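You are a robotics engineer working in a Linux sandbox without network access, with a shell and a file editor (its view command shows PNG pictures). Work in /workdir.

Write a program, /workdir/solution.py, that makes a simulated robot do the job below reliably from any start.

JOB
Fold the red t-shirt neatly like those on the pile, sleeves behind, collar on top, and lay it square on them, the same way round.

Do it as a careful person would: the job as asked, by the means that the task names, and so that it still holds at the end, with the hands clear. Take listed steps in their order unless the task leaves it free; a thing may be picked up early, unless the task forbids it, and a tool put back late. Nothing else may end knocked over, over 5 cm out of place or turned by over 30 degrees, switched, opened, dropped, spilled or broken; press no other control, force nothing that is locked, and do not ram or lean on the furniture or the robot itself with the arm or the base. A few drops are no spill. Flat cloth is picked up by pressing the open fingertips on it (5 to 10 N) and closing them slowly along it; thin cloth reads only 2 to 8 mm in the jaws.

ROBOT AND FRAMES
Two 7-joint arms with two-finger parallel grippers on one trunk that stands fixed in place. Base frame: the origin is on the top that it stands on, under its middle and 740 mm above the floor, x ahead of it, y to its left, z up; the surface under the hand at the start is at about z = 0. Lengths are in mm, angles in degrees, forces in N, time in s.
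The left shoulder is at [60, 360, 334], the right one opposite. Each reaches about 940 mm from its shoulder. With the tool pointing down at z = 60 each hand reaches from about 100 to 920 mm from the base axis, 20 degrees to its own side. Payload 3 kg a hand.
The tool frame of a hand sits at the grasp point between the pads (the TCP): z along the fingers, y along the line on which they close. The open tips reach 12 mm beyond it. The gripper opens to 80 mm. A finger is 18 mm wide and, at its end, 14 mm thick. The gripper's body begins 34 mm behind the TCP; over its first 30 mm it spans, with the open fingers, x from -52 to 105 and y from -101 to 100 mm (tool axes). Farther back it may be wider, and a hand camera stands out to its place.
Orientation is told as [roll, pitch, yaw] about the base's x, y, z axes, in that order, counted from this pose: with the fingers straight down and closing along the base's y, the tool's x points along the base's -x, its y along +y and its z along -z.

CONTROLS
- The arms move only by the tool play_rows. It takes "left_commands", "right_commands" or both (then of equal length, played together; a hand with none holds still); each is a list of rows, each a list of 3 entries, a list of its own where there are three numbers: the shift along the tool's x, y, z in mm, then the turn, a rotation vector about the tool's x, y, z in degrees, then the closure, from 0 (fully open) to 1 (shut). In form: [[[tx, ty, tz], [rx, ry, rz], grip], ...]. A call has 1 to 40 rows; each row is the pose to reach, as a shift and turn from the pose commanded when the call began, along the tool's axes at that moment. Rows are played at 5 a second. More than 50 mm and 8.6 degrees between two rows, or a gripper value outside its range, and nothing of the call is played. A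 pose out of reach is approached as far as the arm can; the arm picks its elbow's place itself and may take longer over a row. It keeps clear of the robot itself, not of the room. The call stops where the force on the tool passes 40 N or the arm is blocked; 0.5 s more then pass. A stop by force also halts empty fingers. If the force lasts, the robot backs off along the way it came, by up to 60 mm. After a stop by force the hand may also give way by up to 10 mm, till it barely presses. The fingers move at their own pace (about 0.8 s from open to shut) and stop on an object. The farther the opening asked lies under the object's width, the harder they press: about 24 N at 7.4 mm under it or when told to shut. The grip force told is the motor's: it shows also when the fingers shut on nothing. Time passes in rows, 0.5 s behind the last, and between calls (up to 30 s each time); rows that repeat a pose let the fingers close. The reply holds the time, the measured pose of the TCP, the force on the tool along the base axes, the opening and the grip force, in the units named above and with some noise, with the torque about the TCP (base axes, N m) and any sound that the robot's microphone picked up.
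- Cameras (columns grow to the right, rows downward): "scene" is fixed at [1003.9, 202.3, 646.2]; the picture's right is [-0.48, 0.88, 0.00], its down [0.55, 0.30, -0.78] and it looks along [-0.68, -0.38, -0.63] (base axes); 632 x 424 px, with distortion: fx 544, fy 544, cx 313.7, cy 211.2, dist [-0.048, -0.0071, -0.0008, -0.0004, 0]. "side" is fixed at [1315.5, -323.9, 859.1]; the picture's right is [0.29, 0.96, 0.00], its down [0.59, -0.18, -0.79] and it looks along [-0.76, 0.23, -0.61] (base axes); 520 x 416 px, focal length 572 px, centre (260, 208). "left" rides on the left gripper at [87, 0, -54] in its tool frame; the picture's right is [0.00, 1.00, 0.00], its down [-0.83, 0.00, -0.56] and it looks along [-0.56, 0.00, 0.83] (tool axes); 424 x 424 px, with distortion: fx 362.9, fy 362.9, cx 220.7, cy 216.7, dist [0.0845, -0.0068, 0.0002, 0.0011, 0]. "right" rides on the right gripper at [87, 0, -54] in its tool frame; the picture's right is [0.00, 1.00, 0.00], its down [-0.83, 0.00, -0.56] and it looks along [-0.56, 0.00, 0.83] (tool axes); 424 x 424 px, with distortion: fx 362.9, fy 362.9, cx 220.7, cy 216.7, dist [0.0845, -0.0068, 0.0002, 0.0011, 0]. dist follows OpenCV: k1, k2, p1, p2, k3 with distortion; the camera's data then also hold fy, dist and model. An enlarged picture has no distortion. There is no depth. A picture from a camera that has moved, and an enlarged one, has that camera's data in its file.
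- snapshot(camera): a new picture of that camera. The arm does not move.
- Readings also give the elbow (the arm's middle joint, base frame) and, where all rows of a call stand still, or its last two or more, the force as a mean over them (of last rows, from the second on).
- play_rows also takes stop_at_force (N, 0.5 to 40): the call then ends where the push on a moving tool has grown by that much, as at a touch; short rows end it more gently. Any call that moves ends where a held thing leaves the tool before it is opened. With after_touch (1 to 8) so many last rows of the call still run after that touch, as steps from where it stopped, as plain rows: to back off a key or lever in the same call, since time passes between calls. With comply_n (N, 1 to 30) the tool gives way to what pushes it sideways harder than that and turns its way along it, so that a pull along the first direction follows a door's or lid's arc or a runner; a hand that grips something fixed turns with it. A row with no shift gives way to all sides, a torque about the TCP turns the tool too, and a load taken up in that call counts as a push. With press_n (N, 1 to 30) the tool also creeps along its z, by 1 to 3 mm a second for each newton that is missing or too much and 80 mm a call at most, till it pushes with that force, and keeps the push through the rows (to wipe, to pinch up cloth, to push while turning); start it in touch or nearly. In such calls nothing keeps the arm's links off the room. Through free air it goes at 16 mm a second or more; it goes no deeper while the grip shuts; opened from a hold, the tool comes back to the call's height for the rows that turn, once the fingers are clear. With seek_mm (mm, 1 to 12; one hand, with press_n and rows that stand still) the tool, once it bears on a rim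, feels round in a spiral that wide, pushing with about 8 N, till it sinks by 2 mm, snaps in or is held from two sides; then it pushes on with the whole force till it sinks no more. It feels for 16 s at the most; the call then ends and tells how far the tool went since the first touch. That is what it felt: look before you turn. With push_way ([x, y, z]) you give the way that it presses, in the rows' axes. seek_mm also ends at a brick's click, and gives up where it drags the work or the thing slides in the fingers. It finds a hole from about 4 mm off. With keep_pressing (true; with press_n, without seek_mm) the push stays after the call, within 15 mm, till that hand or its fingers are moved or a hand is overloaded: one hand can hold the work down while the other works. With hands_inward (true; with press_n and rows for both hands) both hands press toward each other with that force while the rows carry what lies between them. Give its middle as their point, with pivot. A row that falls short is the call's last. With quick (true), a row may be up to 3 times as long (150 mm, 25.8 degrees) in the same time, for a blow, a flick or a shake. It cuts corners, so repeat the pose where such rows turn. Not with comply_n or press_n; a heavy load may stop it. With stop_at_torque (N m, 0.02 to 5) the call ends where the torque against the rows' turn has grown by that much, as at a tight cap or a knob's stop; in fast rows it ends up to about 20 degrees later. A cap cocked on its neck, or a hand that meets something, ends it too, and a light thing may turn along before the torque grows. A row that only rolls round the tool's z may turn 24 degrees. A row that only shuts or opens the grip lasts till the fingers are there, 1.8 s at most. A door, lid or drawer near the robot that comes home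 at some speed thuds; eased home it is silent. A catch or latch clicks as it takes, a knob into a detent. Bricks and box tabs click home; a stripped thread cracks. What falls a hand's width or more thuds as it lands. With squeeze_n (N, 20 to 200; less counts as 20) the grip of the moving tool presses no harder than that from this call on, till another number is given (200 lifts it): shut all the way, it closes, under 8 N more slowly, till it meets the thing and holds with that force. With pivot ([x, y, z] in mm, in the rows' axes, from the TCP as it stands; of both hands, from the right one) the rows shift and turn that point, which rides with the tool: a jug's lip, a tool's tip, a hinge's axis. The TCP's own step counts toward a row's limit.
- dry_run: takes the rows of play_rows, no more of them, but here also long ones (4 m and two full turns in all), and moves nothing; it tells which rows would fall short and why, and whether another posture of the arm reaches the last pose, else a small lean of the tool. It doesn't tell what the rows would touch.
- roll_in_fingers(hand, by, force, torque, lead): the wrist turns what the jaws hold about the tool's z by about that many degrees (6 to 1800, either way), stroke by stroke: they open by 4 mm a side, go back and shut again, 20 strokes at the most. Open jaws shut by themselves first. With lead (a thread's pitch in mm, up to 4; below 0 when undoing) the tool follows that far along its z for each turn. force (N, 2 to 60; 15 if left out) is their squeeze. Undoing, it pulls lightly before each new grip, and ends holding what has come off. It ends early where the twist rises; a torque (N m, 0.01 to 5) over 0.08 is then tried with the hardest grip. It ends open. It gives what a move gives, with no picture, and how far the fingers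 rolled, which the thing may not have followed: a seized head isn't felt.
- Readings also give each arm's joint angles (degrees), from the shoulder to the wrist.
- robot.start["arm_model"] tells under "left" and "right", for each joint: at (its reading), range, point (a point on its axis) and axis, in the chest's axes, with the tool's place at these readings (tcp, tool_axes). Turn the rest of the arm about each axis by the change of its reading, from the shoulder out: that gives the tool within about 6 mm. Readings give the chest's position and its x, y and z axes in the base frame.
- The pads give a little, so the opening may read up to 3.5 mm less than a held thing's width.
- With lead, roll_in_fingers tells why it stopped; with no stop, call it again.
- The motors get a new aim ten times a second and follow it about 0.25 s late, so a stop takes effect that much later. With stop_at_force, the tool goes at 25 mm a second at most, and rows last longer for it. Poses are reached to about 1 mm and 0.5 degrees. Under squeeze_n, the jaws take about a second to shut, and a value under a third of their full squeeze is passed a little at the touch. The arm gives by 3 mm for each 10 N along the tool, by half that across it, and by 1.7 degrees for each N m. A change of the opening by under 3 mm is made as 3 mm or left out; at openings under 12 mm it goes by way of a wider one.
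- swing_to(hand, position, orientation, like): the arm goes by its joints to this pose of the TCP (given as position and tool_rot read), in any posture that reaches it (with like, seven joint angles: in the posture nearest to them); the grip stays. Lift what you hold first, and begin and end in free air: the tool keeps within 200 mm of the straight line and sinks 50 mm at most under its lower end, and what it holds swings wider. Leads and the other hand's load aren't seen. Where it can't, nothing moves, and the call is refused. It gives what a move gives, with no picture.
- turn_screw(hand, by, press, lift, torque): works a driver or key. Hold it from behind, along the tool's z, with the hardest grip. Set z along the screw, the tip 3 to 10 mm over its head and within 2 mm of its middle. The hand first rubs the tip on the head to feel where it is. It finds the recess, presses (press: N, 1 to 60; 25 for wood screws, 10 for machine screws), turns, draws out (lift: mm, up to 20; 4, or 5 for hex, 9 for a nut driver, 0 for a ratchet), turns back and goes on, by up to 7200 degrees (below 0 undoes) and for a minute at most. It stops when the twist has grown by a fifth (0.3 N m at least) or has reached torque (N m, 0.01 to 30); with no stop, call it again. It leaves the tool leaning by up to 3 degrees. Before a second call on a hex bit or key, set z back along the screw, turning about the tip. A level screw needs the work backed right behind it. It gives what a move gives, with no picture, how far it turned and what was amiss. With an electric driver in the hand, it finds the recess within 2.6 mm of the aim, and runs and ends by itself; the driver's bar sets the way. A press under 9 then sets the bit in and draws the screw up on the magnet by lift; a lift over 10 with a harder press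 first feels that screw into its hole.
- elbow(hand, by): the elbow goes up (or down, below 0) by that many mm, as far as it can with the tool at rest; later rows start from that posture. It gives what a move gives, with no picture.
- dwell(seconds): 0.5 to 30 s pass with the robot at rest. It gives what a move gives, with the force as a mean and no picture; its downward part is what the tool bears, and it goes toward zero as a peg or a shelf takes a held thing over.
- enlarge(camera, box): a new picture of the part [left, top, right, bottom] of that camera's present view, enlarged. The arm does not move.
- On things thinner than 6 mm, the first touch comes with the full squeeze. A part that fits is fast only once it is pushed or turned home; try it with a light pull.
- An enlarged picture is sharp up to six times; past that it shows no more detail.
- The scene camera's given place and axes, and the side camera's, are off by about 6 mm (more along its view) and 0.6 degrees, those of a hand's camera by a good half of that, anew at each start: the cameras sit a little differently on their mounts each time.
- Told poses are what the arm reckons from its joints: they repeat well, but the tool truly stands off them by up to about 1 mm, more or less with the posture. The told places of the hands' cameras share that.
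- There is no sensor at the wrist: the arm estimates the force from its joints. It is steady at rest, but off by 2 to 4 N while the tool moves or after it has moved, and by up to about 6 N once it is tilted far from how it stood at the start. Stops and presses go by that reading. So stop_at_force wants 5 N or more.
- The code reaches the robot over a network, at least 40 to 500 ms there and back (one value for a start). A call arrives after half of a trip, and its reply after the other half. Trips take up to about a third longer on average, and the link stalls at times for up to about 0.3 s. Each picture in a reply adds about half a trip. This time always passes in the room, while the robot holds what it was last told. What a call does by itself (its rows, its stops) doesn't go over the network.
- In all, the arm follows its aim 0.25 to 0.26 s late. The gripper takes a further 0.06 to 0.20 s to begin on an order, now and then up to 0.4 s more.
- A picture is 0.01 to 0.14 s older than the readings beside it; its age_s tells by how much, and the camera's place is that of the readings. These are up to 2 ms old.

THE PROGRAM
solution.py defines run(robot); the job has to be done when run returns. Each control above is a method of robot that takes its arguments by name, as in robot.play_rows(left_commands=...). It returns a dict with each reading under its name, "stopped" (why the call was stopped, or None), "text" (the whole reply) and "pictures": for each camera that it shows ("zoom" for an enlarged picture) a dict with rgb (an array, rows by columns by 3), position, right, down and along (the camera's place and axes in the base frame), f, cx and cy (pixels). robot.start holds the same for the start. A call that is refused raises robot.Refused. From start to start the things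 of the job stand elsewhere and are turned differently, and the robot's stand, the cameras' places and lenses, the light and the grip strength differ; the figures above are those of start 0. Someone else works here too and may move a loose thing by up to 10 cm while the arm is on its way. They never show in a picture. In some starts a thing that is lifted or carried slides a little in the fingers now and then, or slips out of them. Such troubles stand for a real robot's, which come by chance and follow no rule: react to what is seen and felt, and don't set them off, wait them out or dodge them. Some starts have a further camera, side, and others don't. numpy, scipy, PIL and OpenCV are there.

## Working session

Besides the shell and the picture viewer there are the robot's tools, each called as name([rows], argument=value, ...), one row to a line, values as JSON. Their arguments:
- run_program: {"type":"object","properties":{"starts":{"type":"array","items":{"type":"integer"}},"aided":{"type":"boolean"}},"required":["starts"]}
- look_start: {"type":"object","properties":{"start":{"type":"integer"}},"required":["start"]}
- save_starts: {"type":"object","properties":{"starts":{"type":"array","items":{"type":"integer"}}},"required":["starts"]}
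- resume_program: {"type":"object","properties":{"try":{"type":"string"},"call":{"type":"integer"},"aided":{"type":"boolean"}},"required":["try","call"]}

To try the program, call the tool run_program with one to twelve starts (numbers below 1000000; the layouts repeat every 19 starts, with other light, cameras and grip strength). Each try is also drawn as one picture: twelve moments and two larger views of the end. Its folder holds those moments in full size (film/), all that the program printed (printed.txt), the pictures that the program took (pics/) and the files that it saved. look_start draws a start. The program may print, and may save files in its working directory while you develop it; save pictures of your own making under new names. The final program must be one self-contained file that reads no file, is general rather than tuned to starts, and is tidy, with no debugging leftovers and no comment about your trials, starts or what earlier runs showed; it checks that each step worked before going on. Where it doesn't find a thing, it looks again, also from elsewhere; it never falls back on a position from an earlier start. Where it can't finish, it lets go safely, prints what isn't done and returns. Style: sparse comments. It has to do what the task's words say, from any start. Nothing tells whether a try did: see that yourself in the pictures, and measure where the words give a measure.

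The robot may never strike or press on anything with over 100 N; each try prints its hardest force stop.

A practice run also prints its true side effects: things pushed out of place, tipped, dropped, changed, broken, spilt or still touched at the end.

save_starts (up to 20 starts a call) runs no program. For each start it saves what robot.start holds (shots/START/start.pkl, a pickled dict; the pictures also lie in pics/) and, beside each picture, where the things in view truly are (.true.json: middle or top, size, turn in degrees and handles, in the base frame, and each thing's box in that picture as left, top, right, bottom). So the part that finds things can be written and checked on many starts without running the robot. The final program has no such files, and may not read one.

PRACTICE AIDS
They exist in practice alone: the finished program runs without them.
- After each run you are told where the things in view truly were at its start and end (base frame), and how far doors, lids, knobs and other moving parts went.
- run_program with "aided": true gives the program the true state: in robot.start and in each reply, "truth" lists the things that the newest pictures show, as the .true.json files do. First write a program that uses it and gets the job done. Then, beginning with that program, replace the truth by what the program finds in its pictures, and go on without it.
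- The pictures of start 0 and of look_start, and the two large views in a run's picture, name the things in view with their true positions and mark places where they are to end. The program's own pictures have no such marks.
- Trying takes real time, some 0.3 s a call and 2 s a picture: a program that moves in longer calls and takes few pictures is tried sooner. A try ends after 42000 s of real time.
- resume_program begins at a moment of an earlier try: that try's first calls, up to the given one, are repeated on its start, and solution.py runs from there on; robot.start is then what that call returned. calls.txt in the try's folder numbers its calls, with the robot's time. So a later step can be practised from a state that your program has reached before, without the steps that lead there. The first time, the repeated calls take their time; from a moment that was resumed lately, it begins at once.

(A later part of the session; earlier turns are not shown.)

```bash
cd /workdir; mkdir -p old/008; cp src/*.py old/008/; for s in 0 1 2 3 4 5 6 7 8 9 10 11; do echo "--- $s: $(ls runs/008_start$s | grep '^v' | sed 's/.jpg//; s/v//' | tr '\n' ' ')"; done; cat w/sheet2.py; cat w/close.py
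```

```text
--- 0: 01_survey 02_survey 03_survey 04_hang 05_hang 06_ends 07_shoulders 08_hem 09_shirt 10_fold_side 11_fold_side 12_half 13_shirt 14_pile 15_shirt 16_drag 17_shirt 18_shirt 
--- 1: 01_survey 02_survey 03_survey 04_hang 05_hang 06_ends 07_shirt 08_corners 09_shoulders 10_corners 11_shoulders 12_shirt 13_hem 14_shirt 15_fold_side 16_fold_side 17_half 18_shirt 19_pile 20_shirt 21_drag 22_shirt 
--- 2: 01_survey 02_survey 03_survey 04_hang 05_hang 06_hang 07_ends 08_shoulders 09_corners 10_hem 11_shoulders 12_shirt 
--- 3: 01_survey 02_survey 03_survey 04_hang 05_hang 06_ends 07_hem 08_shirt 09_hem 10_shirt 11_fold_side 12_fold_side 13_shirt 14_half 15_shirt 16_flip 17_shirt 18_pile 19_shirt 20_shirt 21_pile 22_shirt 23_pile 24_drag 25_shirt 26_shirt 27_shirt 
--- 4: 01_survey 02_survey 03_survey 04_hang 05_hang 06_ends 07_shoulders 08_shoulders 09_corners 10_shoulders 11_fold_side 12_fold_side 13_half 14_shirt 15_pile 16_shirt 17_pile 18_shirt 19_drag 20_shirt 21_shirt 
--- 5: 01_survey 02_survey 03_survey 04_hang 05_hang 06_ends 07_hem 08_hem 09_fold_side 10_fold_side 11_shirt 12_half 13_shirt 14_flip 15_shirt 16_shirt 17_pile 18_shirt 19_pile 20_shirt 21_pile 22_drag 23_shirt 
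--- 6: 01_survey 02_survey 03_survey 04_hang 05_hang 06_ends 07_corners 08_shoulders 09_hem 10_fold_side 11_fold_side 12_shirt 13_half 14_shirt 15_pile 16_shirt 17_drag 18_shirt 19_shirt 
--- 7: 01_survey 02_survey 03_survey 04_hang 05_hang 06_shoulders 07_corners 08_shirt 09_shirt 10_hem 11_shirt 12_fold_side 13_fold_side 14_half 15_flip 16_shirt 17_pile 18_shirt 19_drag 20_shirt 
--- 8: 01_survey 02_survey 03_survey 04_hang 05_hang 06_ends 07_ends 08_shirt 09_shoulders 10_shoulders 11_shoulders 12_corners 13_shoulders 14_corners 15_shirt 
--- 9: 01_survey 02_survey 03_survey 04_hang 05_shirt 06_hang 07_ends 08_shirt 09_shoulders 10_corners 11_corners 12_hem 13_hang 14_shirt 
--- 10: 01_survey 02_survey 03_survey 04_hang 05_hang 06_shirt 07_shoulders 08_hem 09_shirt 10_hem 11_hem 12_fold_side 13_fold_side 14_shirt 15_half 16_shirt 17_pile 18_shirt 19_drag 20_shirt 21_shirt 
--- 11: 01_survey 02_survey 03_survey 04_hang 05_hang 06_shoulders 07_corners 08_shoulders 09_corners 10_hem 11_fold_side 12_fold_side 13_shirt 14_half 15_flip 16_shirt 17_pile 18_shirt 19_drag 20_shirt 
import sys,glob,cv2,numpy as np,re
# one row per start: RUN size [starts comma] [skip tag]
run=sys.argv[1]; size=int(sys.argv[2]); starts=sys.argv[3].split(',') if len(sys.argv)>3 and sys.argv[3]!='all' else None
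rows=[]
for d in sorted(glob.glob(f'/workdir/runs/{run}*'),key=lambda d:[int(x) for x in re.findall(r'\d+',d)]):
    s=d.split('start')[-1]
    if starts and s not in starts: continue
    tiles=[]
    for f in sorted(glob.glob(d+'/v*.jpg')):
        if 'survey' in f or 'v04_pile' in f: continue
        im=cv2.resize(cv2.imread(f),(size,size),interpolation=cv2.INTER_AREA)
        cv2.putText(im,s+' '+f.split('/')[-1][1:-4],(3,14),0,0.45,(0,0,0),3)
        cv2.putText(im,s+' '+f.split('/')[-1][1:-4],(3,14),0,0.45,(255,255,255),1)
        tiles.append(im)
    if tiles: rows.append(tiles)
cols=int(sys.argv[4]) if len(sys.argv)>4 else max(map(len,rows))
out=[]
for t in rows:
    while len(t)%cols: t.append(t[0]*0)
    out+=[np.hstack(t[i:i+cols]) for i in range(0,len(t),cols)]
cv2.imwrite('/workdir/w/a.jpg',np.vstack(out),[1,92])
# close.py RUN half size cols s:k s:k ...
exec(open('/workdir/w/lib.py').read())
run,half,size,cols=sys.argv[1],*map(int,sys.argv[2:5]); T=[]
for a in sys.argv[5:]:
    if '/' in a: run,a=a.split('/')
    s,k=a.split(':')
    d=glob.glob(f'/workdir/runs/{run}_*start{s}')[0] if s else glob.glob(f'/workdir/runs/{run}_*')[0]
    if k[0]=='s':
        f=sorted(glob.glob(f'{d}/{k}*.jpg')); im=cv2.resize(cv2.imread(f[0]),(size,size),interpolation=cv2.INTER_AREA) if f else np.zeros((size,size,3),np.uint8)
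    else:
        o=pickle.load(open(f'{d}/o{int(k):02d}.pkl','rb')); v=View(o['pic'],o['level']); c=middle_of(v.shirt)
        im=ortho([o['pic']],(np.dstack(np.mgrid[0:size,0:size])/size-.5)*2*half+c,o['level'])
        im=np.clip(im*(185/np.median(v.rgb[v.shirt][:,0])),0,255).astype(np.uint8)
    cv2.putText(im,f'{run} {a}',(5,16),0,.5,(0,0,0),2); T.append(im)
tile(T,cols)
```

```bash
cd /workdir; for s in 0 1 4 6; do echo "--- $s"; grep -v '^ #' runs/008_start$s/log.txt | sed -n '/^flat/,$p' | cut -c1-170; grep '!!' runs/008_start$s/log.txt | cut -c1-200 | grep -v 'pushe' | head -8; done
```

```text
--- 0
flat [232, -33] 360 [-242, 236]
>> carry fold_side 33 {'l': [[258, -179, 14, -180, 0], [259, -68, 24, -180, 0]], 'r': [[567, -251, 14, 0, 0], [569, -27, 24, 0, 0]]}
== look 11 shirt call75 t190 0.74 38.0
side [232, -34] 359 [[-155, 69], [-158, 80], [-200, 82], [-196, 86]]
>> carry fold_side 33 {'r': [[264, 105, 14, 179, 0], [263, 5, 24, 179, 0]], 'l': [[573, 183, 14, -1, 0], [569, -56, 24, -1, 0]]}
== look 12 shirt call86 t218 0.5 37.0
side [228, -14] 358 [[-57, 103], [-65, 102], [-69, 99], [-72, 101]]
>> carry half 14 {'l': [[638, 27, 14, -91, -8], [239, 31, 33, -91, -10]], 'r': [[622, -111, 14, 89, -8], [251, -107, 33, 89, 3]]}
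== look 13 shirt call96 t240 0.26 44.0
   measured [305, -49] -180 [184, 229] 0.92 [[-90, 90], [-90, 90], [-91, 91], [-91, 87]]
== look 14 pile call100 t244 0.26 44.0 blue [618, -447, 31] 1.0
>> slide [[305, -49, 14, -180], [612, -180, 14, -269]]
== look 15 shirt call109 t262 0.27 37.0
   measured [611, -172] 94 [185, 228] 0.91 [[-90, 89], [-92, 91], [-90, 92], [-91, 84]]
== look 16 pile call111 t264 0.27 37.0 blue [618, -447, 31] 1.0
pile [615, -451] 91 [177, 214]
>> carry drag 38 {'r': [[619, -278, 17, 4, 0], [617, -552, 75, 1, 0]]}
== look 17 shirt call119 t284 0.26 83.0 blue [618, -468, 31] 0.0
   measured [620, -456] 87 [182, 218] 0.91 [[-83, 88], [-85, 87], [-88, 87], [-88, 90]]
== look 18 shirt call129 t297 0.26 76.0 blue [617, -468, 31] 0.0
   measured [618, -451] 89 [185, 221] 0.91 [[-84, 89], [-87, 89], [-90, 92], [-92, 91]]
--- 1
flat [255, -16] 24 [-240, 241]
>> carry fold_side 33 {'r': [[345, -128, 14, 24, 0], [304, -38, 24, 24, 0]], 'l': [[653, -76, 14, -156, 0], [556, 136, 24, -156, 0]]}
== look 16 shirt call114 t312 0.73 31.0
side [253, -15] 23 [[-153, 95], [-159, 89], [-162, 87], [-189, 83]]
>> carry fold_side 31 {'r': [[249, 137, 14, 23, 0], [290, 43, 24, 23, 0]], 'l': [[474, 324, 14, 23, 0], [570, 102, 24, 23, 0]]}
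== look 17 shirt call124 t340 0.5 34.0
side [259, -34] 27 [[-94, 78], [-96, 80], [-88, 84], [-86, 89]]
>> carry half 24 {'l': [[588, 216, 14, -65, -8], [241, 48, 33, -65, -8]], 'r': [[650, 87, 14, 115, -8], [302, -83, 33, 115, -8]]}
== look 18 shirt call135 t364 0.27 40.0
   measured [334, 10] -155 [192, 223] 0.9 [[-94, 91], [-92, 93], [-90, 96], [-94, 87]]
== look 19 pile call139 t369 0.27 40.0 blue [618, -347, 31] 1.0
>> slide [[334, 10, 14, -155], [611, -83, 14, -269]]
== look 20 shirt call146 t386 0.26 39.0
   measured [614, -84] 93 [185, 222] 0.91 [[-90, 90], [-90, 91], [-85, 91], [-89, 82]]
== look 21 pile call148 t389 0.26 39.0 blue [618, -347, 31] 1.0
pile [616, -351] 91 [180, 218]
>> carry drag 38 {'r': [[618, -180, 17, 3, 0], [618, -450, 75, 1, 0]]}
== look 22 shirt call156 t410 0.26 82.0 blue [617, -380, 31] 0.0
   measured [617, -357] 89 [194, 218] 0.86 [[-88, 84], [-90, 90], [-93, 93], [-96, 96]]
 !! carry failed
--- 4
flat [634, -33] 171 [-226, 189]
>> carry fold_side 31 {'r': [[625, 107, 14, -9, 0], [610, 13, 24, -9, 0]], 'l': [[326, 183, 14, -9, 7], [307, 55, 24, -9, 0]]}
== look 12 shirt call90 t266 0.74 31.0
side [634, -34] 172 [[-155, 77], [-157, 89], [-197, 92], [-195, 93]]
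>> carry fold_side 31 {'r': [[584, -167, 14, -8, 0], [598, -69, 24, -8, 0]], 'l': [[269, -195, 14, -8, 0], [302, 23, 24, -8, 0]]}
== look 13 shirt call99 t291 0.52 36.0
side [636, -41] 171 [[-74, 88], [-86, 98], [-89, 100], [-89, 100]]
>> carry half 21 {'r': [[222, -51, 14, 81, -7], [610, -108, 33, 81, -8]], 'l': [[252, 102, 14, -99, 4], [627, 47, 33, -99, -8]]}
== look 14 shirt call111 t316 0.27 46.0
   measured [551, -16] -8 [203, 220] 0.88 [[-94, 100], [-100, 98], [-92, 93], [-90, 98]]
== look 15 pile call115 t320 0.27 46.0 blue [618, -397, 31] 1.0
>> slide [[551, -16, 14, -8], [610, -130, 14, 91]]
== look 16 shirt call123 t339 0.26 47.0
   measured [601, -135] 82 [200, 220] 0.88 [[-89, 99], [-99, 99], [-90, 94], [-88, 95]]
== look 17 pile call125 t342 0.26 47.0 blue [618, -397, 31] 1.0
>> slide [[601, -135, 14, 82], [610, -131, 14, 91]]
== look 18 shirt call132 t357 0.27 47.0
   measured [610, -132] 90 [198, 219] 0.89 [[-88, 98], [-96, 98], [-88, 94], [-87, 97]]
== look 19 pile call134 t360 0.27 47.0 blue [618, -397, 31] 1.0
pile [616, -400] 91 [183, 219]
>> carry drag 38 {'r': [[610, -234, 17, 0, 0], [618, -497, 75, 1, 0]]}
== look 20 shirt call142 t381 0.25 87.0 blue [618, -413, 31] 1.0
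   measured [616, -401] 93 [193, 218] 0.89 [[-88, 94], [-94, 95], [-89, 93], [-87, 90]]
== look 21 shirt call153 t399 0.26 83.0 blue [618, -413, 31] 1.0
   measured [617, -399] 92 [193, 218] 0.89 [[-86, 94], [-94, 96], [-90, 92], [-88, 92]]
 !! carry failed
 !! carry failed
--- 6
flat [599, -207] 160 [-193, 209]
>> carry fold_side 32 {'r': [[619, -64, 14, -20, 0], [583, -160, 24, -20, 0]], 'l': [[349, 87, 14, -20, 0], [289, -73, 24, -20, 0]]}
== look 11 shirt call86 t238 0.71 34.0
side [604, -208] 159 [[-153, 81], [-160, 86], [-202, 84], [-185, 85]]
>> carry fold_side 15 {'r': [[509, -323, 14, -21, 0], [545, -228, 24, -21, 0]], 'l': [[228, -251, 14, -189, -3], [277, -122, 24, -201, 0]]}
== look 12 shirt call94 t263 0.5 34.0
side [611, -191] 163 [[-80, 73], [-94, 80], [-93, 82], [-87, 88]]
>> slide [[401, -131, 14, 161], [440, 12, 14, 188]]
== look 13 shirt call104 t281 0.49 32.0
   measured [438, 4] -176 [182, 437] 0.9 [[-74, 81], [-85, 90], [-87, 86], [-89, 82]]
>> carry half 24 {'r': [[258, -81, 14, 94, -7], [642, -46, 33, 94, -8]], 'l': [[246, 55, 14, -86, -8], [634, 91, 33, -86, -8]]}
== look 14 shirt call113 t305 0.25 41.0
   measured [567, 14] 3 [177, 219] 0.91 [[-87, 88], [-86, 85], [-85, 83], [-86, 80]]
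== look 15 pile call117 t310 0.25 41.0 blue [568, -547, 31] 1.0
>> slide [[567, 14, 14, 3], [562, -284, 14, 91]]
== look 16 shirt call126 t329 0.25 36.0
   measured [558, -283] 91 [180, 224] 0.9 [[-86, 88], [-89, 87], [-86, 85], [-81, 84]]
== look 17 pile call129 t334 0.25 36.0 blue [568, -547, 31] 1.0
pile [567, -551] 91 [178, 214]
>> carry drag 39 {'r': [[560, -388, 17, 1, 0], [568, -650, 75, 1, 0]]}
== look 18 shirt call139 t359 0.25 76.0 blue [568, -556, 31] 2.0
   measured [565, -549] 92 [178, 218] 0.91 [[-81, 85], [-82, 87], [-82, 84], [-88, 88]]
== look 19 shirt call149 t376 0.25 77.0 blue [569, -556, 31] 2.0
   measured [569, -552] 90 [178, 216] 0.93 [[-81, 85], [-85, 85], [-87, 85], [-88, 88]]
```

```bash
cd /workdir; python w/close.py 008 190 380 4 0:13 0:s13 0:17 0:s17 1:18 1:s18 1:22 1:s22 4:14 4:s14 4:20 4:s20 6:14 6:s14 6:18 6:s18
```

```text
(no output)
```

View /workdir/w/a.jpg

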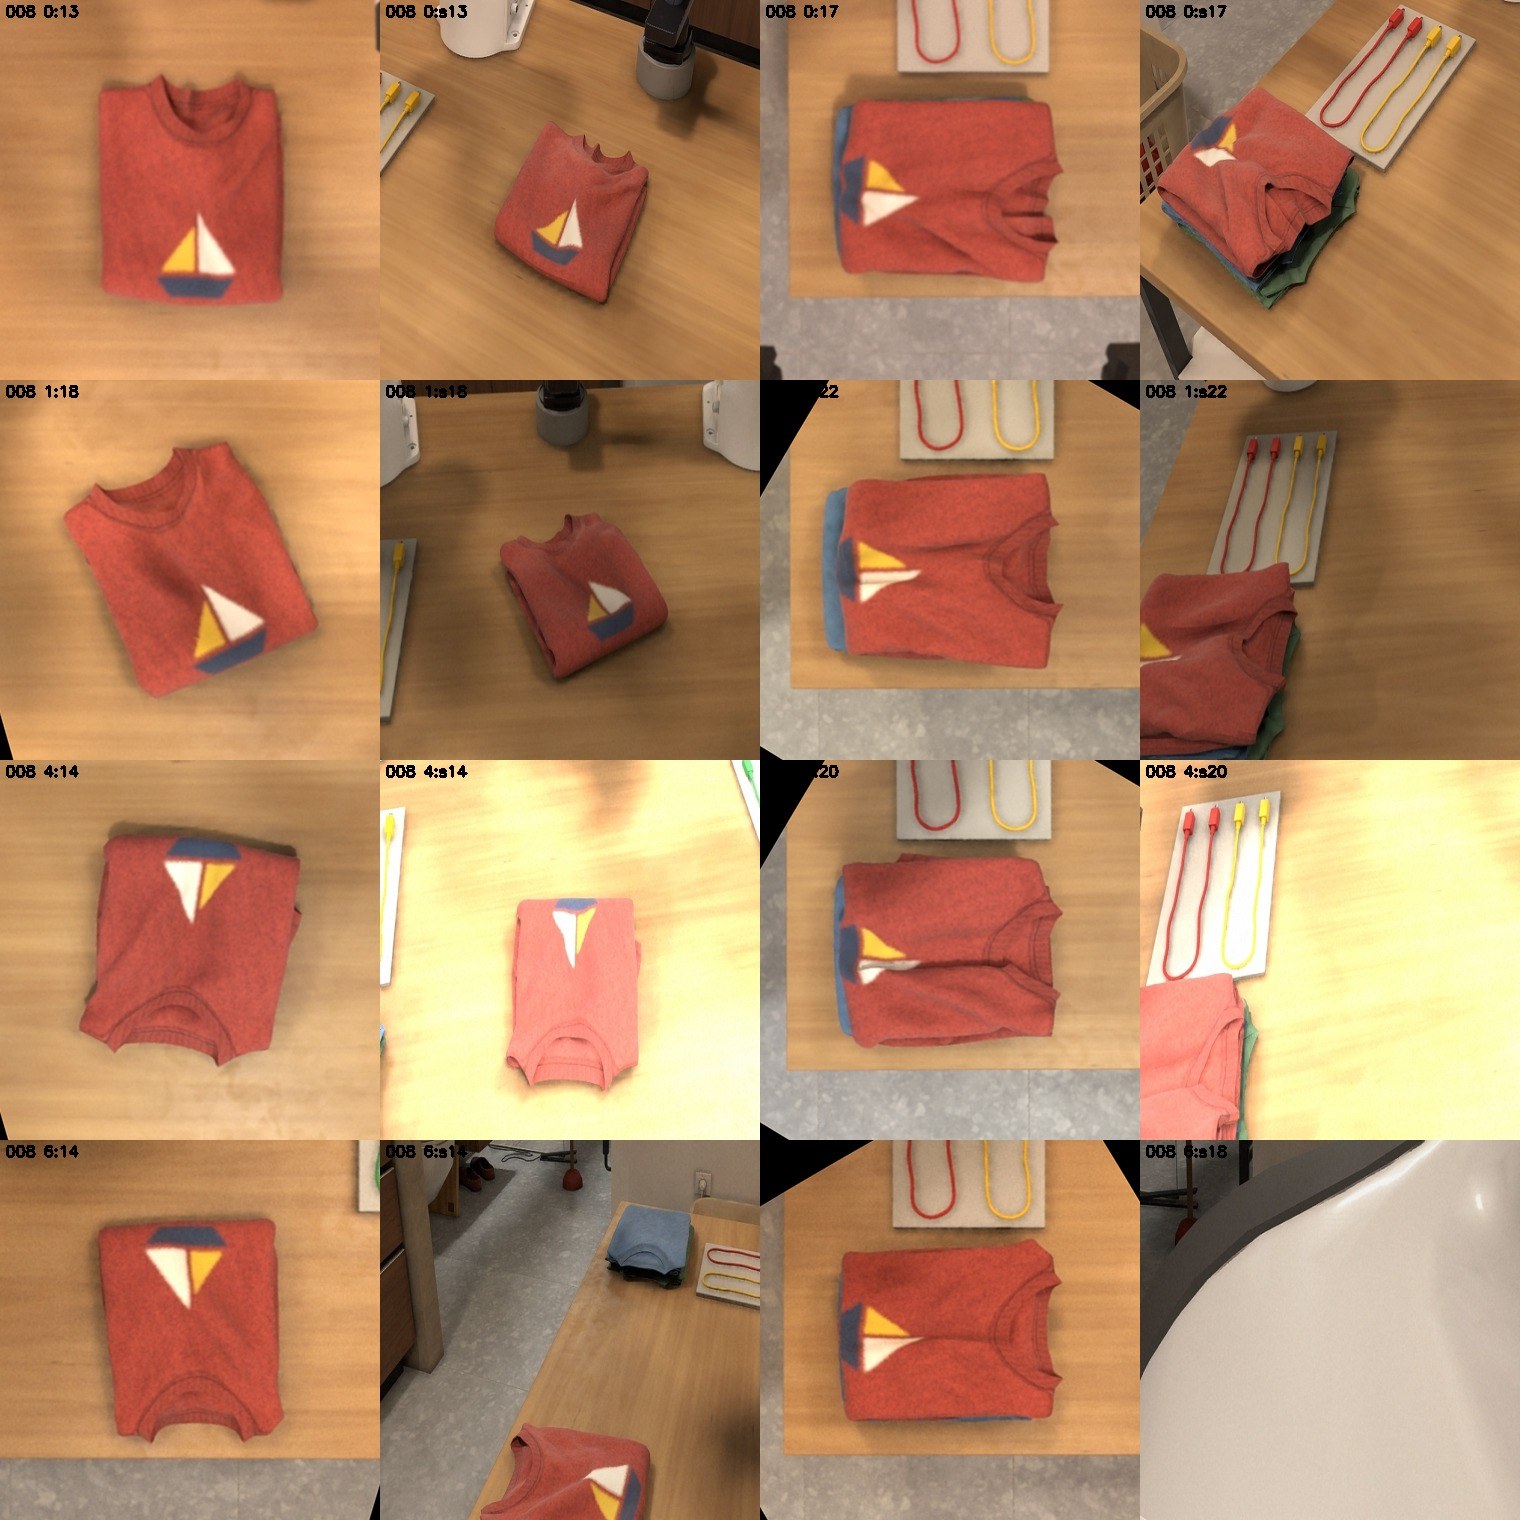

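```bash
cd /workdir; python w/close.py 008 250 300 5 3:14 3:16 3:17 3:22 3:27 5:12 5:14 5:16 5:20 5:23 7:14 7:15 7:16 7:18 7:20 11:14 11:15 11:16 11:18 11:20 10:14 10:15 10:16 10:18 10:20
```

```text
(no output)
```

View /workdir/w/a.jpg

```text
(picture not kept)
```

```bash
cd /workdir; python w/close.py 008 290 255 6 0:10 0:11 0:12 1:15 1:16 1:17 3:11 3:12 3:13 4:11 4:12 4:13 5:9 5:10 5:11 6:10 6:11 6:12 7:12 7:13 7:14 10:12 10:13 10:14 11:11 11:12 11:13; for s in 3 5 10 11; do echo "--- $s"; sed -n '/^flat/,/carry half/p' runs/008_start$s/log.txt | grep -v 'travel\|rise' | cut -c1-200; done
```

```text
--- 3
flat [183, 56] 339 [-188, 183]
>> carry fold_side 29 {'l': [[175, -97, 14, -21, 0], [215, 6, 24, -21, 0]], 'r': [[439, -217, 14, -21, 0], [481, -107, 24, -21, 0]]}
 #68 pinch n6 R2250 t195.0 l[175, -97] z22.8 w27.0 F0 r[439, -217] z22.9 w26.8 F0 
 #69 press n5 R2296 t197.3 l[176, -98] z15.3 w27.2 F6 r[440, -217] z16.4 w26.0 F6 
 #70 pinch n6 R2343 t199.5 l[182, -80] z18.3 w3.4 F-1 r[445, -200] z20.5 w4.0 F2 
 #71 carry n8 R2397 t201.9 l[215, 6] z25.3 w3.4 F1 r[481, -106] z24.3 w4.0 F1 
 #72 let_go n10 R2453 t205.3 l[232, 48] z100.6 w28.4 F-0 r[497, -65] z100.4 w28.2 F-0 
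== look 12 shirt call74 t209 0.72 27.0
side [181, 59] 338 [[-150, 75], [-158, 79], [-163, 95], [-178, 107]]
>> carry fold_side 32 {'l': [[274, 173, 14, -22, 15], [236, 79, 24, -22, 4]], 'r': [[556, 90, 14, 158, 0], [508, -32, 24, 158, 0]]}
 #76 pinch n6 R2504 t218.7 l[273, 173] z22.7 w27.8 F-1 r[557, 89] z23.4 w28.2 F1 
 #77 press n5 R2550 t221.1 l[273, 173] z15.7 w27.8 F13 r[557, 90] z16.3 w28.2 F2 !!['stopped in row 5 (left hand): the force on the tool passed its limit at 51 N (the readings are from after the stop)
 #78 press n3 R2585 t222.5 r[558, 90] z15.4 w28.4 F7 
 #79 pinch n6 R2632 t224.5 l[266, 156] z21.5 w2.0 F-2 r[550, 73] z18.3 w5.0 F1 
 #80 carry n8 R2690 t227.0 l[236, 78] z24.3 w2.0 F-0 r[508, -32] z24.4 w5.0 F0 
 #81 let_go n10 R2762 t229.8 l[219, 37] z99.2 w28.0 F-2 r[490, -74] z100.2 w28.0 F-0 
== look 13 shirt call84 t235 0.55 34.0
side [190, 78] 334 [[-80, 104], [-91, 104], [-88, 105], [-92, 108]]
>> slide [[383, -26, 14, -24], [424, 44, 14, -158]]
 #89 slide n6 R2823 t244.9 r[383, -27] z34.1 w78.8 F0 
 #90 press n5 R2851 t246.7 r[383, -26] z17.7 w78.8 F-1 
 #91 press n3 R2891 t248.2 r[384, -26] z14.6 w78.8 F13 
 #92 slide n18 R3033 t252.6 r[425, 44] z14.8 w78.8 F9 
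== look 14 shirt call95 t257 0.44 54.0
   measured [403, 36] -139 [257, 385] 0.64 [[-10, 92], [-81, 126], [-103, 82], [-128, 77]]
>> carry half 24 {'r': [[512, 94, 14, 131, -8], [441, -53, 33, 131, -8]], 'l': [[432, 199, 14, -49, -8], [349, 43, 33, -49, -8]]}
--- 5
flat [248, 133] 322 [-196, 202]
>> carry fold_side 33 {'l': [[186, 7, 14, -38, 0], [245, 82, 24, -38, 3]], 'r': [[401, -217, 14, 142, 0], [497, -95, 24, 142, 0]]}
 #70 pinch n6 R1937 t180.5 l[185, 8] z22.7 w28.2 F3 r[401, -217] z22.4 w27.9 F2 
 #71 press n5 R1962 t182.1 l[185, 7] z19.0 w28.2 F2 r[401, -217] z17.7 w27.9 F2 
 #72 press n3 R1982 t183.3 l[185, 7] z16.7 w28.2 F2 r[400, -217] z16.6 w27.6 F6 
 #73 press n3 R2006 t184.6 l[186, 7] z14.8 w28.2 F6 
 #74 pinch n6 R2048 t186.4 l[196, 22] z19.6 w3.7 F-1 r[412, -202] z20.7 w4.3 F3 
 #75 carry n10 R2120 t189.1 l[245, 81] z24.2 w3.7 F2 r[497, -96] z23.9 w4.3 F2 
 #76 let_go n10 R2166 t191.9 l[272, 117] z99.7 w27.6 F-1 r[525, -60] z100.5 w28.5 F0 
== look 10 shirt call79 t196 0.73 34.0
side [246, 131] 322 [[-154, 69], [-160, 83], [-162, 89], [-175, 98]]
>> carry fold_side 34 {'l': [[356, 224, 14, -38, 5], [293, 143, 24, -38, 6]], 'r': [[621, 64, 14, 142, 0], [530, -53, 24, 142, 0]]}
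 #81 pinch n6 R2209 t202.7 l[356, 224] z22.6 w27.6 F-1 r[621, 64] z23.5 w26.4 F2 
 #82 press n5 R2236 t204.3 l[355, 225] z14.8 w27.3 F25 r[621, 64] z17.0 w26.4 F1 
 #83 press n3 R2252 t205.2 r[621, 64] z16.5 w26.4 F1 !!['stopped in row 2 (left hand): the force on the tool passed its limit at 66 N (the readings are from after the stop); the commanded pose is now 
 #84 press n3 R2272 t206.5 r[621, 65] z15.1 w26.4 F6 
 #85 pinch n6 R2329 t208.8 l[344, 210] z20.5 w3.4 F0 r[609, 50] z17.7 w4.3 F2 
 #86 carry n9 R2394 t211.2 l[294, 143] z25.0 w3.4 F2 r[530, -52] z24.2 w4.3 F2 
 #87 let_go n10 R2446 t214.2 l[266, 108] z101.7 w28.2 F-2 r[502, -88] z99.4 w28.2 F1 
== look 11 shirt call89 t217 0.5 38.0
side [257, 148] 318 [[-57, 89], [-68, 96], [-74, 97], [-79, 103]]
>> slide [[408, -8, 14, -40], [424, 28, 14, -150]]
 #93 slide n6 R2484 t224.7 r[408, -8] z34.8 w80.0 F2 
 #94 press n5 R2513 t226.3 r[408, -8] z26.2 w80.0 F2 
 #95 press n3 R2539 t227.6 r[409, -7] z21.0 w80.0 F2 
 #96 press n3 R2571 t228.8 r[409, -7] z17.6 w80.0 F6 
 #97 slide n15 R2678 t232.5 r[424, 27] z16.7 w80.0 F10 
== look 12 shirt call100 t237 0.45 46.0
   measured [393, 28] 169 [400, 202] 0.79 [[-133, 132], [-192, 193], [-190, 185], [-182, 179]]
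>> carry half 38 {'r': [[388, -149, 14, 79, 0], [569, -191, 33, 79, 0]], 'l': [[447, 191, 14, -101, 0], [646, 146, 33, -101, 0]]}
--- 10
flat [456, -310] 117 [-186, 179]
>> carry fold_side 36 {'r': [[558, -203, 14, 117, 0], [470, -249, 24, 117, 0]], 'l': [[442, 62, 14, -63, 0], [344, 12, 24, -63, 0]]}
 #90 pinch n6 R2442 t236.2 l[442, 62] z23.2 w27.8 F-1 r[558, -204] z23.5 w28.2 F-0 
 #91 press n5 R2468 t237.8 l[442, 62] z16.6 w27.8 F8 r[559, -204] z15.9 w28.3 F7 
 #92 pinch n6 R2510 t239.7 l[426, 54] z19.6 w3.7 F-0 r[542, -212] z18.5 w2.2 F-1 
 #93 carry n7 R2559 t241.7 l[344, 11] z24.6 w3.7 F-1 r[469, -249] z24.0 w2.2 F1 
 #94 let_go n10 R2610 t244.3 l[330, 4] z101.0 w27.8 F0 r[455, -255] z99.8 w28.3 F-0 
== look 13 shirt call96 t248 0.76 38.0
side [455, -308] 118 [[-156, 102], [-160, 107], [-193, 108], [-179, 123]]
>> carry fold_side 15 {'r': [[317, -346, 14, -50, 22], [406, -299, 24, -62, 0]], 'l': [[150, -88, 14, -62, 9], [265, -28, 24, -62, 0]]}
 #99 pinch n6 R2672 t258.9 l[149, -88] z22.3 w26.9 F1 r[317, -346] z22.6 w27.4 F0 
 #100 press n5 R2708 t260.5 l[149, -88] z16.9 w26.9 F6 r[316, -344] z17.5 w27.4 F0 
 #101 press n3 R2735 t261.7 r[315, -344] z16.9 w27.2 F6 
 #102 pinch n6 R2766 t263.0 l[155, -85] z17.6 w3.5 F1 r[321, -340] z17.3 w2.2 F4 !!['stopped in row 4 (right hand): the force on the tool passed its limit at 54 N (the readings are from after the stop
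 #103 pinch n5 R2811 t264.6 l[164, -79] z22.7 w4.5 F-0 r[331, -335] z23.1 w2.2 F-1 
 #104 carry n9 R2890 t267.0 l[265, -28] z23.9 w4.5 F0 r[406, -299] z24.2 w2.2 F-1 
 #105 let_go n10 R2961 t269.6 l[279, -20] z99.9 w27.8 F-0 r[419, -292] z100.1 w28.2 F-1 
== look 14 shirt call107 t273 0.58 37.0
side [446, -314] 118 [[-87, 115], [-90, 118], [-88, 119], [-83, 131]]
>> slide [[363, -116, 14, 115], [328, -84, 14, 128]]
 #112 slide n6 R3003 t281.1 l[363, -115] z34.5 w79.8 F1 
 #113 press n5 R3016 t282.7 l[364, -115] z16.7 w79.8 F-1 
 #114 press n3 R3042 t283.9 l[364, -116] z15.1 w79.8 F8 
 #115 slide n7 R3086 t285.9 l[327, -85] z14.8 w79.8 F9 
== look 15 shirt call119 t292 0.57 34.0
   measured [324, -88] 121 [222, 434] 0.9 [[-97, 106], [-102, 105], [-108, 97], [-111, 108]]
>> carry half 16 {'r': [[151, 19, 14, 40, -8], [351, -302, 33, 32, 10]], 'l': [[318, 101, 14, -149, -8], [501, -194, 33, -149, -7]]}
--- 11
flat [484, 303] 270 [-185, 187]
>> carry fold_side 27 {'l': [[343, 268, 14, -90, 17], [446, 269, 24, -90, 0]], 'r': [[321, -35, 14, 90, 0], [446, -34, 24, 90, 0]]}
 #94 pinch n6 R2742 t289.7 l[343, 267] z22.5 w29.0 F1 r[322, -35] z22.7 w27.9 F3 
 #95 press n5 R2773 t291.6 l[343, 270] z16.5 w26.3 F7 r[322, -35] z18.9 w27.9 F3 
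 #96 press n3 R2798 t293.1 r[322, -35] z16.8 w27.9 F4 
 #97 pinch n6 R2859 t295.3 l[361, 271] z20.5 w2.2 F0 r[340, -35] z21.7 w2.7 F1 
 #98 carry n8 R2929 t297.8 l[446, 268] z24.1 w2.2 F2 r[446, -34] z24.1 w2.7 F3 
 #99 let_go n10 R2990 t300.6 l[491, 269] z100.0 w28.3 F-0 r[491, -34] z100.6 w27.6 F1 
== look 12 shirt call101 t304 0.73 35.0
side [484, 302] 269 [[-155, 83], [-158, 90], [-194, 90], [-172, 84]]
>> carry fold_side 38 {'l': [[623, 268, 14, -91, 0], [524, 269, 24, -91, 0]], 'r': [[647, -38, 14, 89, 0], [516, -36, 24, 89, 0]]}
 #103 pinch n6 R3038 t311.1 l[624, 268] z22.7 w28.6 F-0 r[646, -38] z23.4 w28.2 F2 
 #104 press n5 R3075 t313.0 l[624, 268] z14.6 w25.7 F5 r[647, -38] z17.1 w28.2 F3 
 #105 press n3 R3107 t314.4 r[647, -37] z15.2 w28.2 F5 
 #106 pinch n6 R3165 t317.0 l[605, 268] z18.6 w2.6 F-0 r[628, -38] z19.2 w3.8 F0 
 #107 carry n8 R3230 t319.5 l[524, 269] z24.9 w2.6 F0 r[517, -35] z24.7 w3.8 F2 
 #108 let_go n10 R3294 t322.5 l[479, 270] z100.0 w27.6 F-1 r[471, -35] z100.0 w27.6 F2 
== look 13 shirt call110 t326 0.52 35.0
side [499, 303] 269 [[-81, 101], [-77, 105], [-74, 104], [-70, 98]]
>> slide [[479, 89, 14, -93], [488, 12, 14, -180]]
 #114 slide n6 R3335 t334.8 l[478, 90] z34.4 w80.0 F0 
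 #115 press n5 R3354 t336.6 l[479, 90] z18.5 w80.0 F0 
 #116 press n3 R3377 t338.2 l[479, 89] z14.6 w80.0 F12 
 #117 slide n13 R3454 t341.6 l[489, 12] z14.4 w80.0 F12 
== look 14 shirt call121 t348 0.46 48.0
   measured [480, 26] -155 [198, 418] 0.78 [[-84, 86], [-98, 61], [-91, 77], [-87, 87]]
>> carry half 38 {'r': [[682, 45, 14, 115, -8], [391, -95, 33, 115, -8]], 'l': [[585, 164, 14, -65, -8], [363, 55, 33, -65, -8]]}
```

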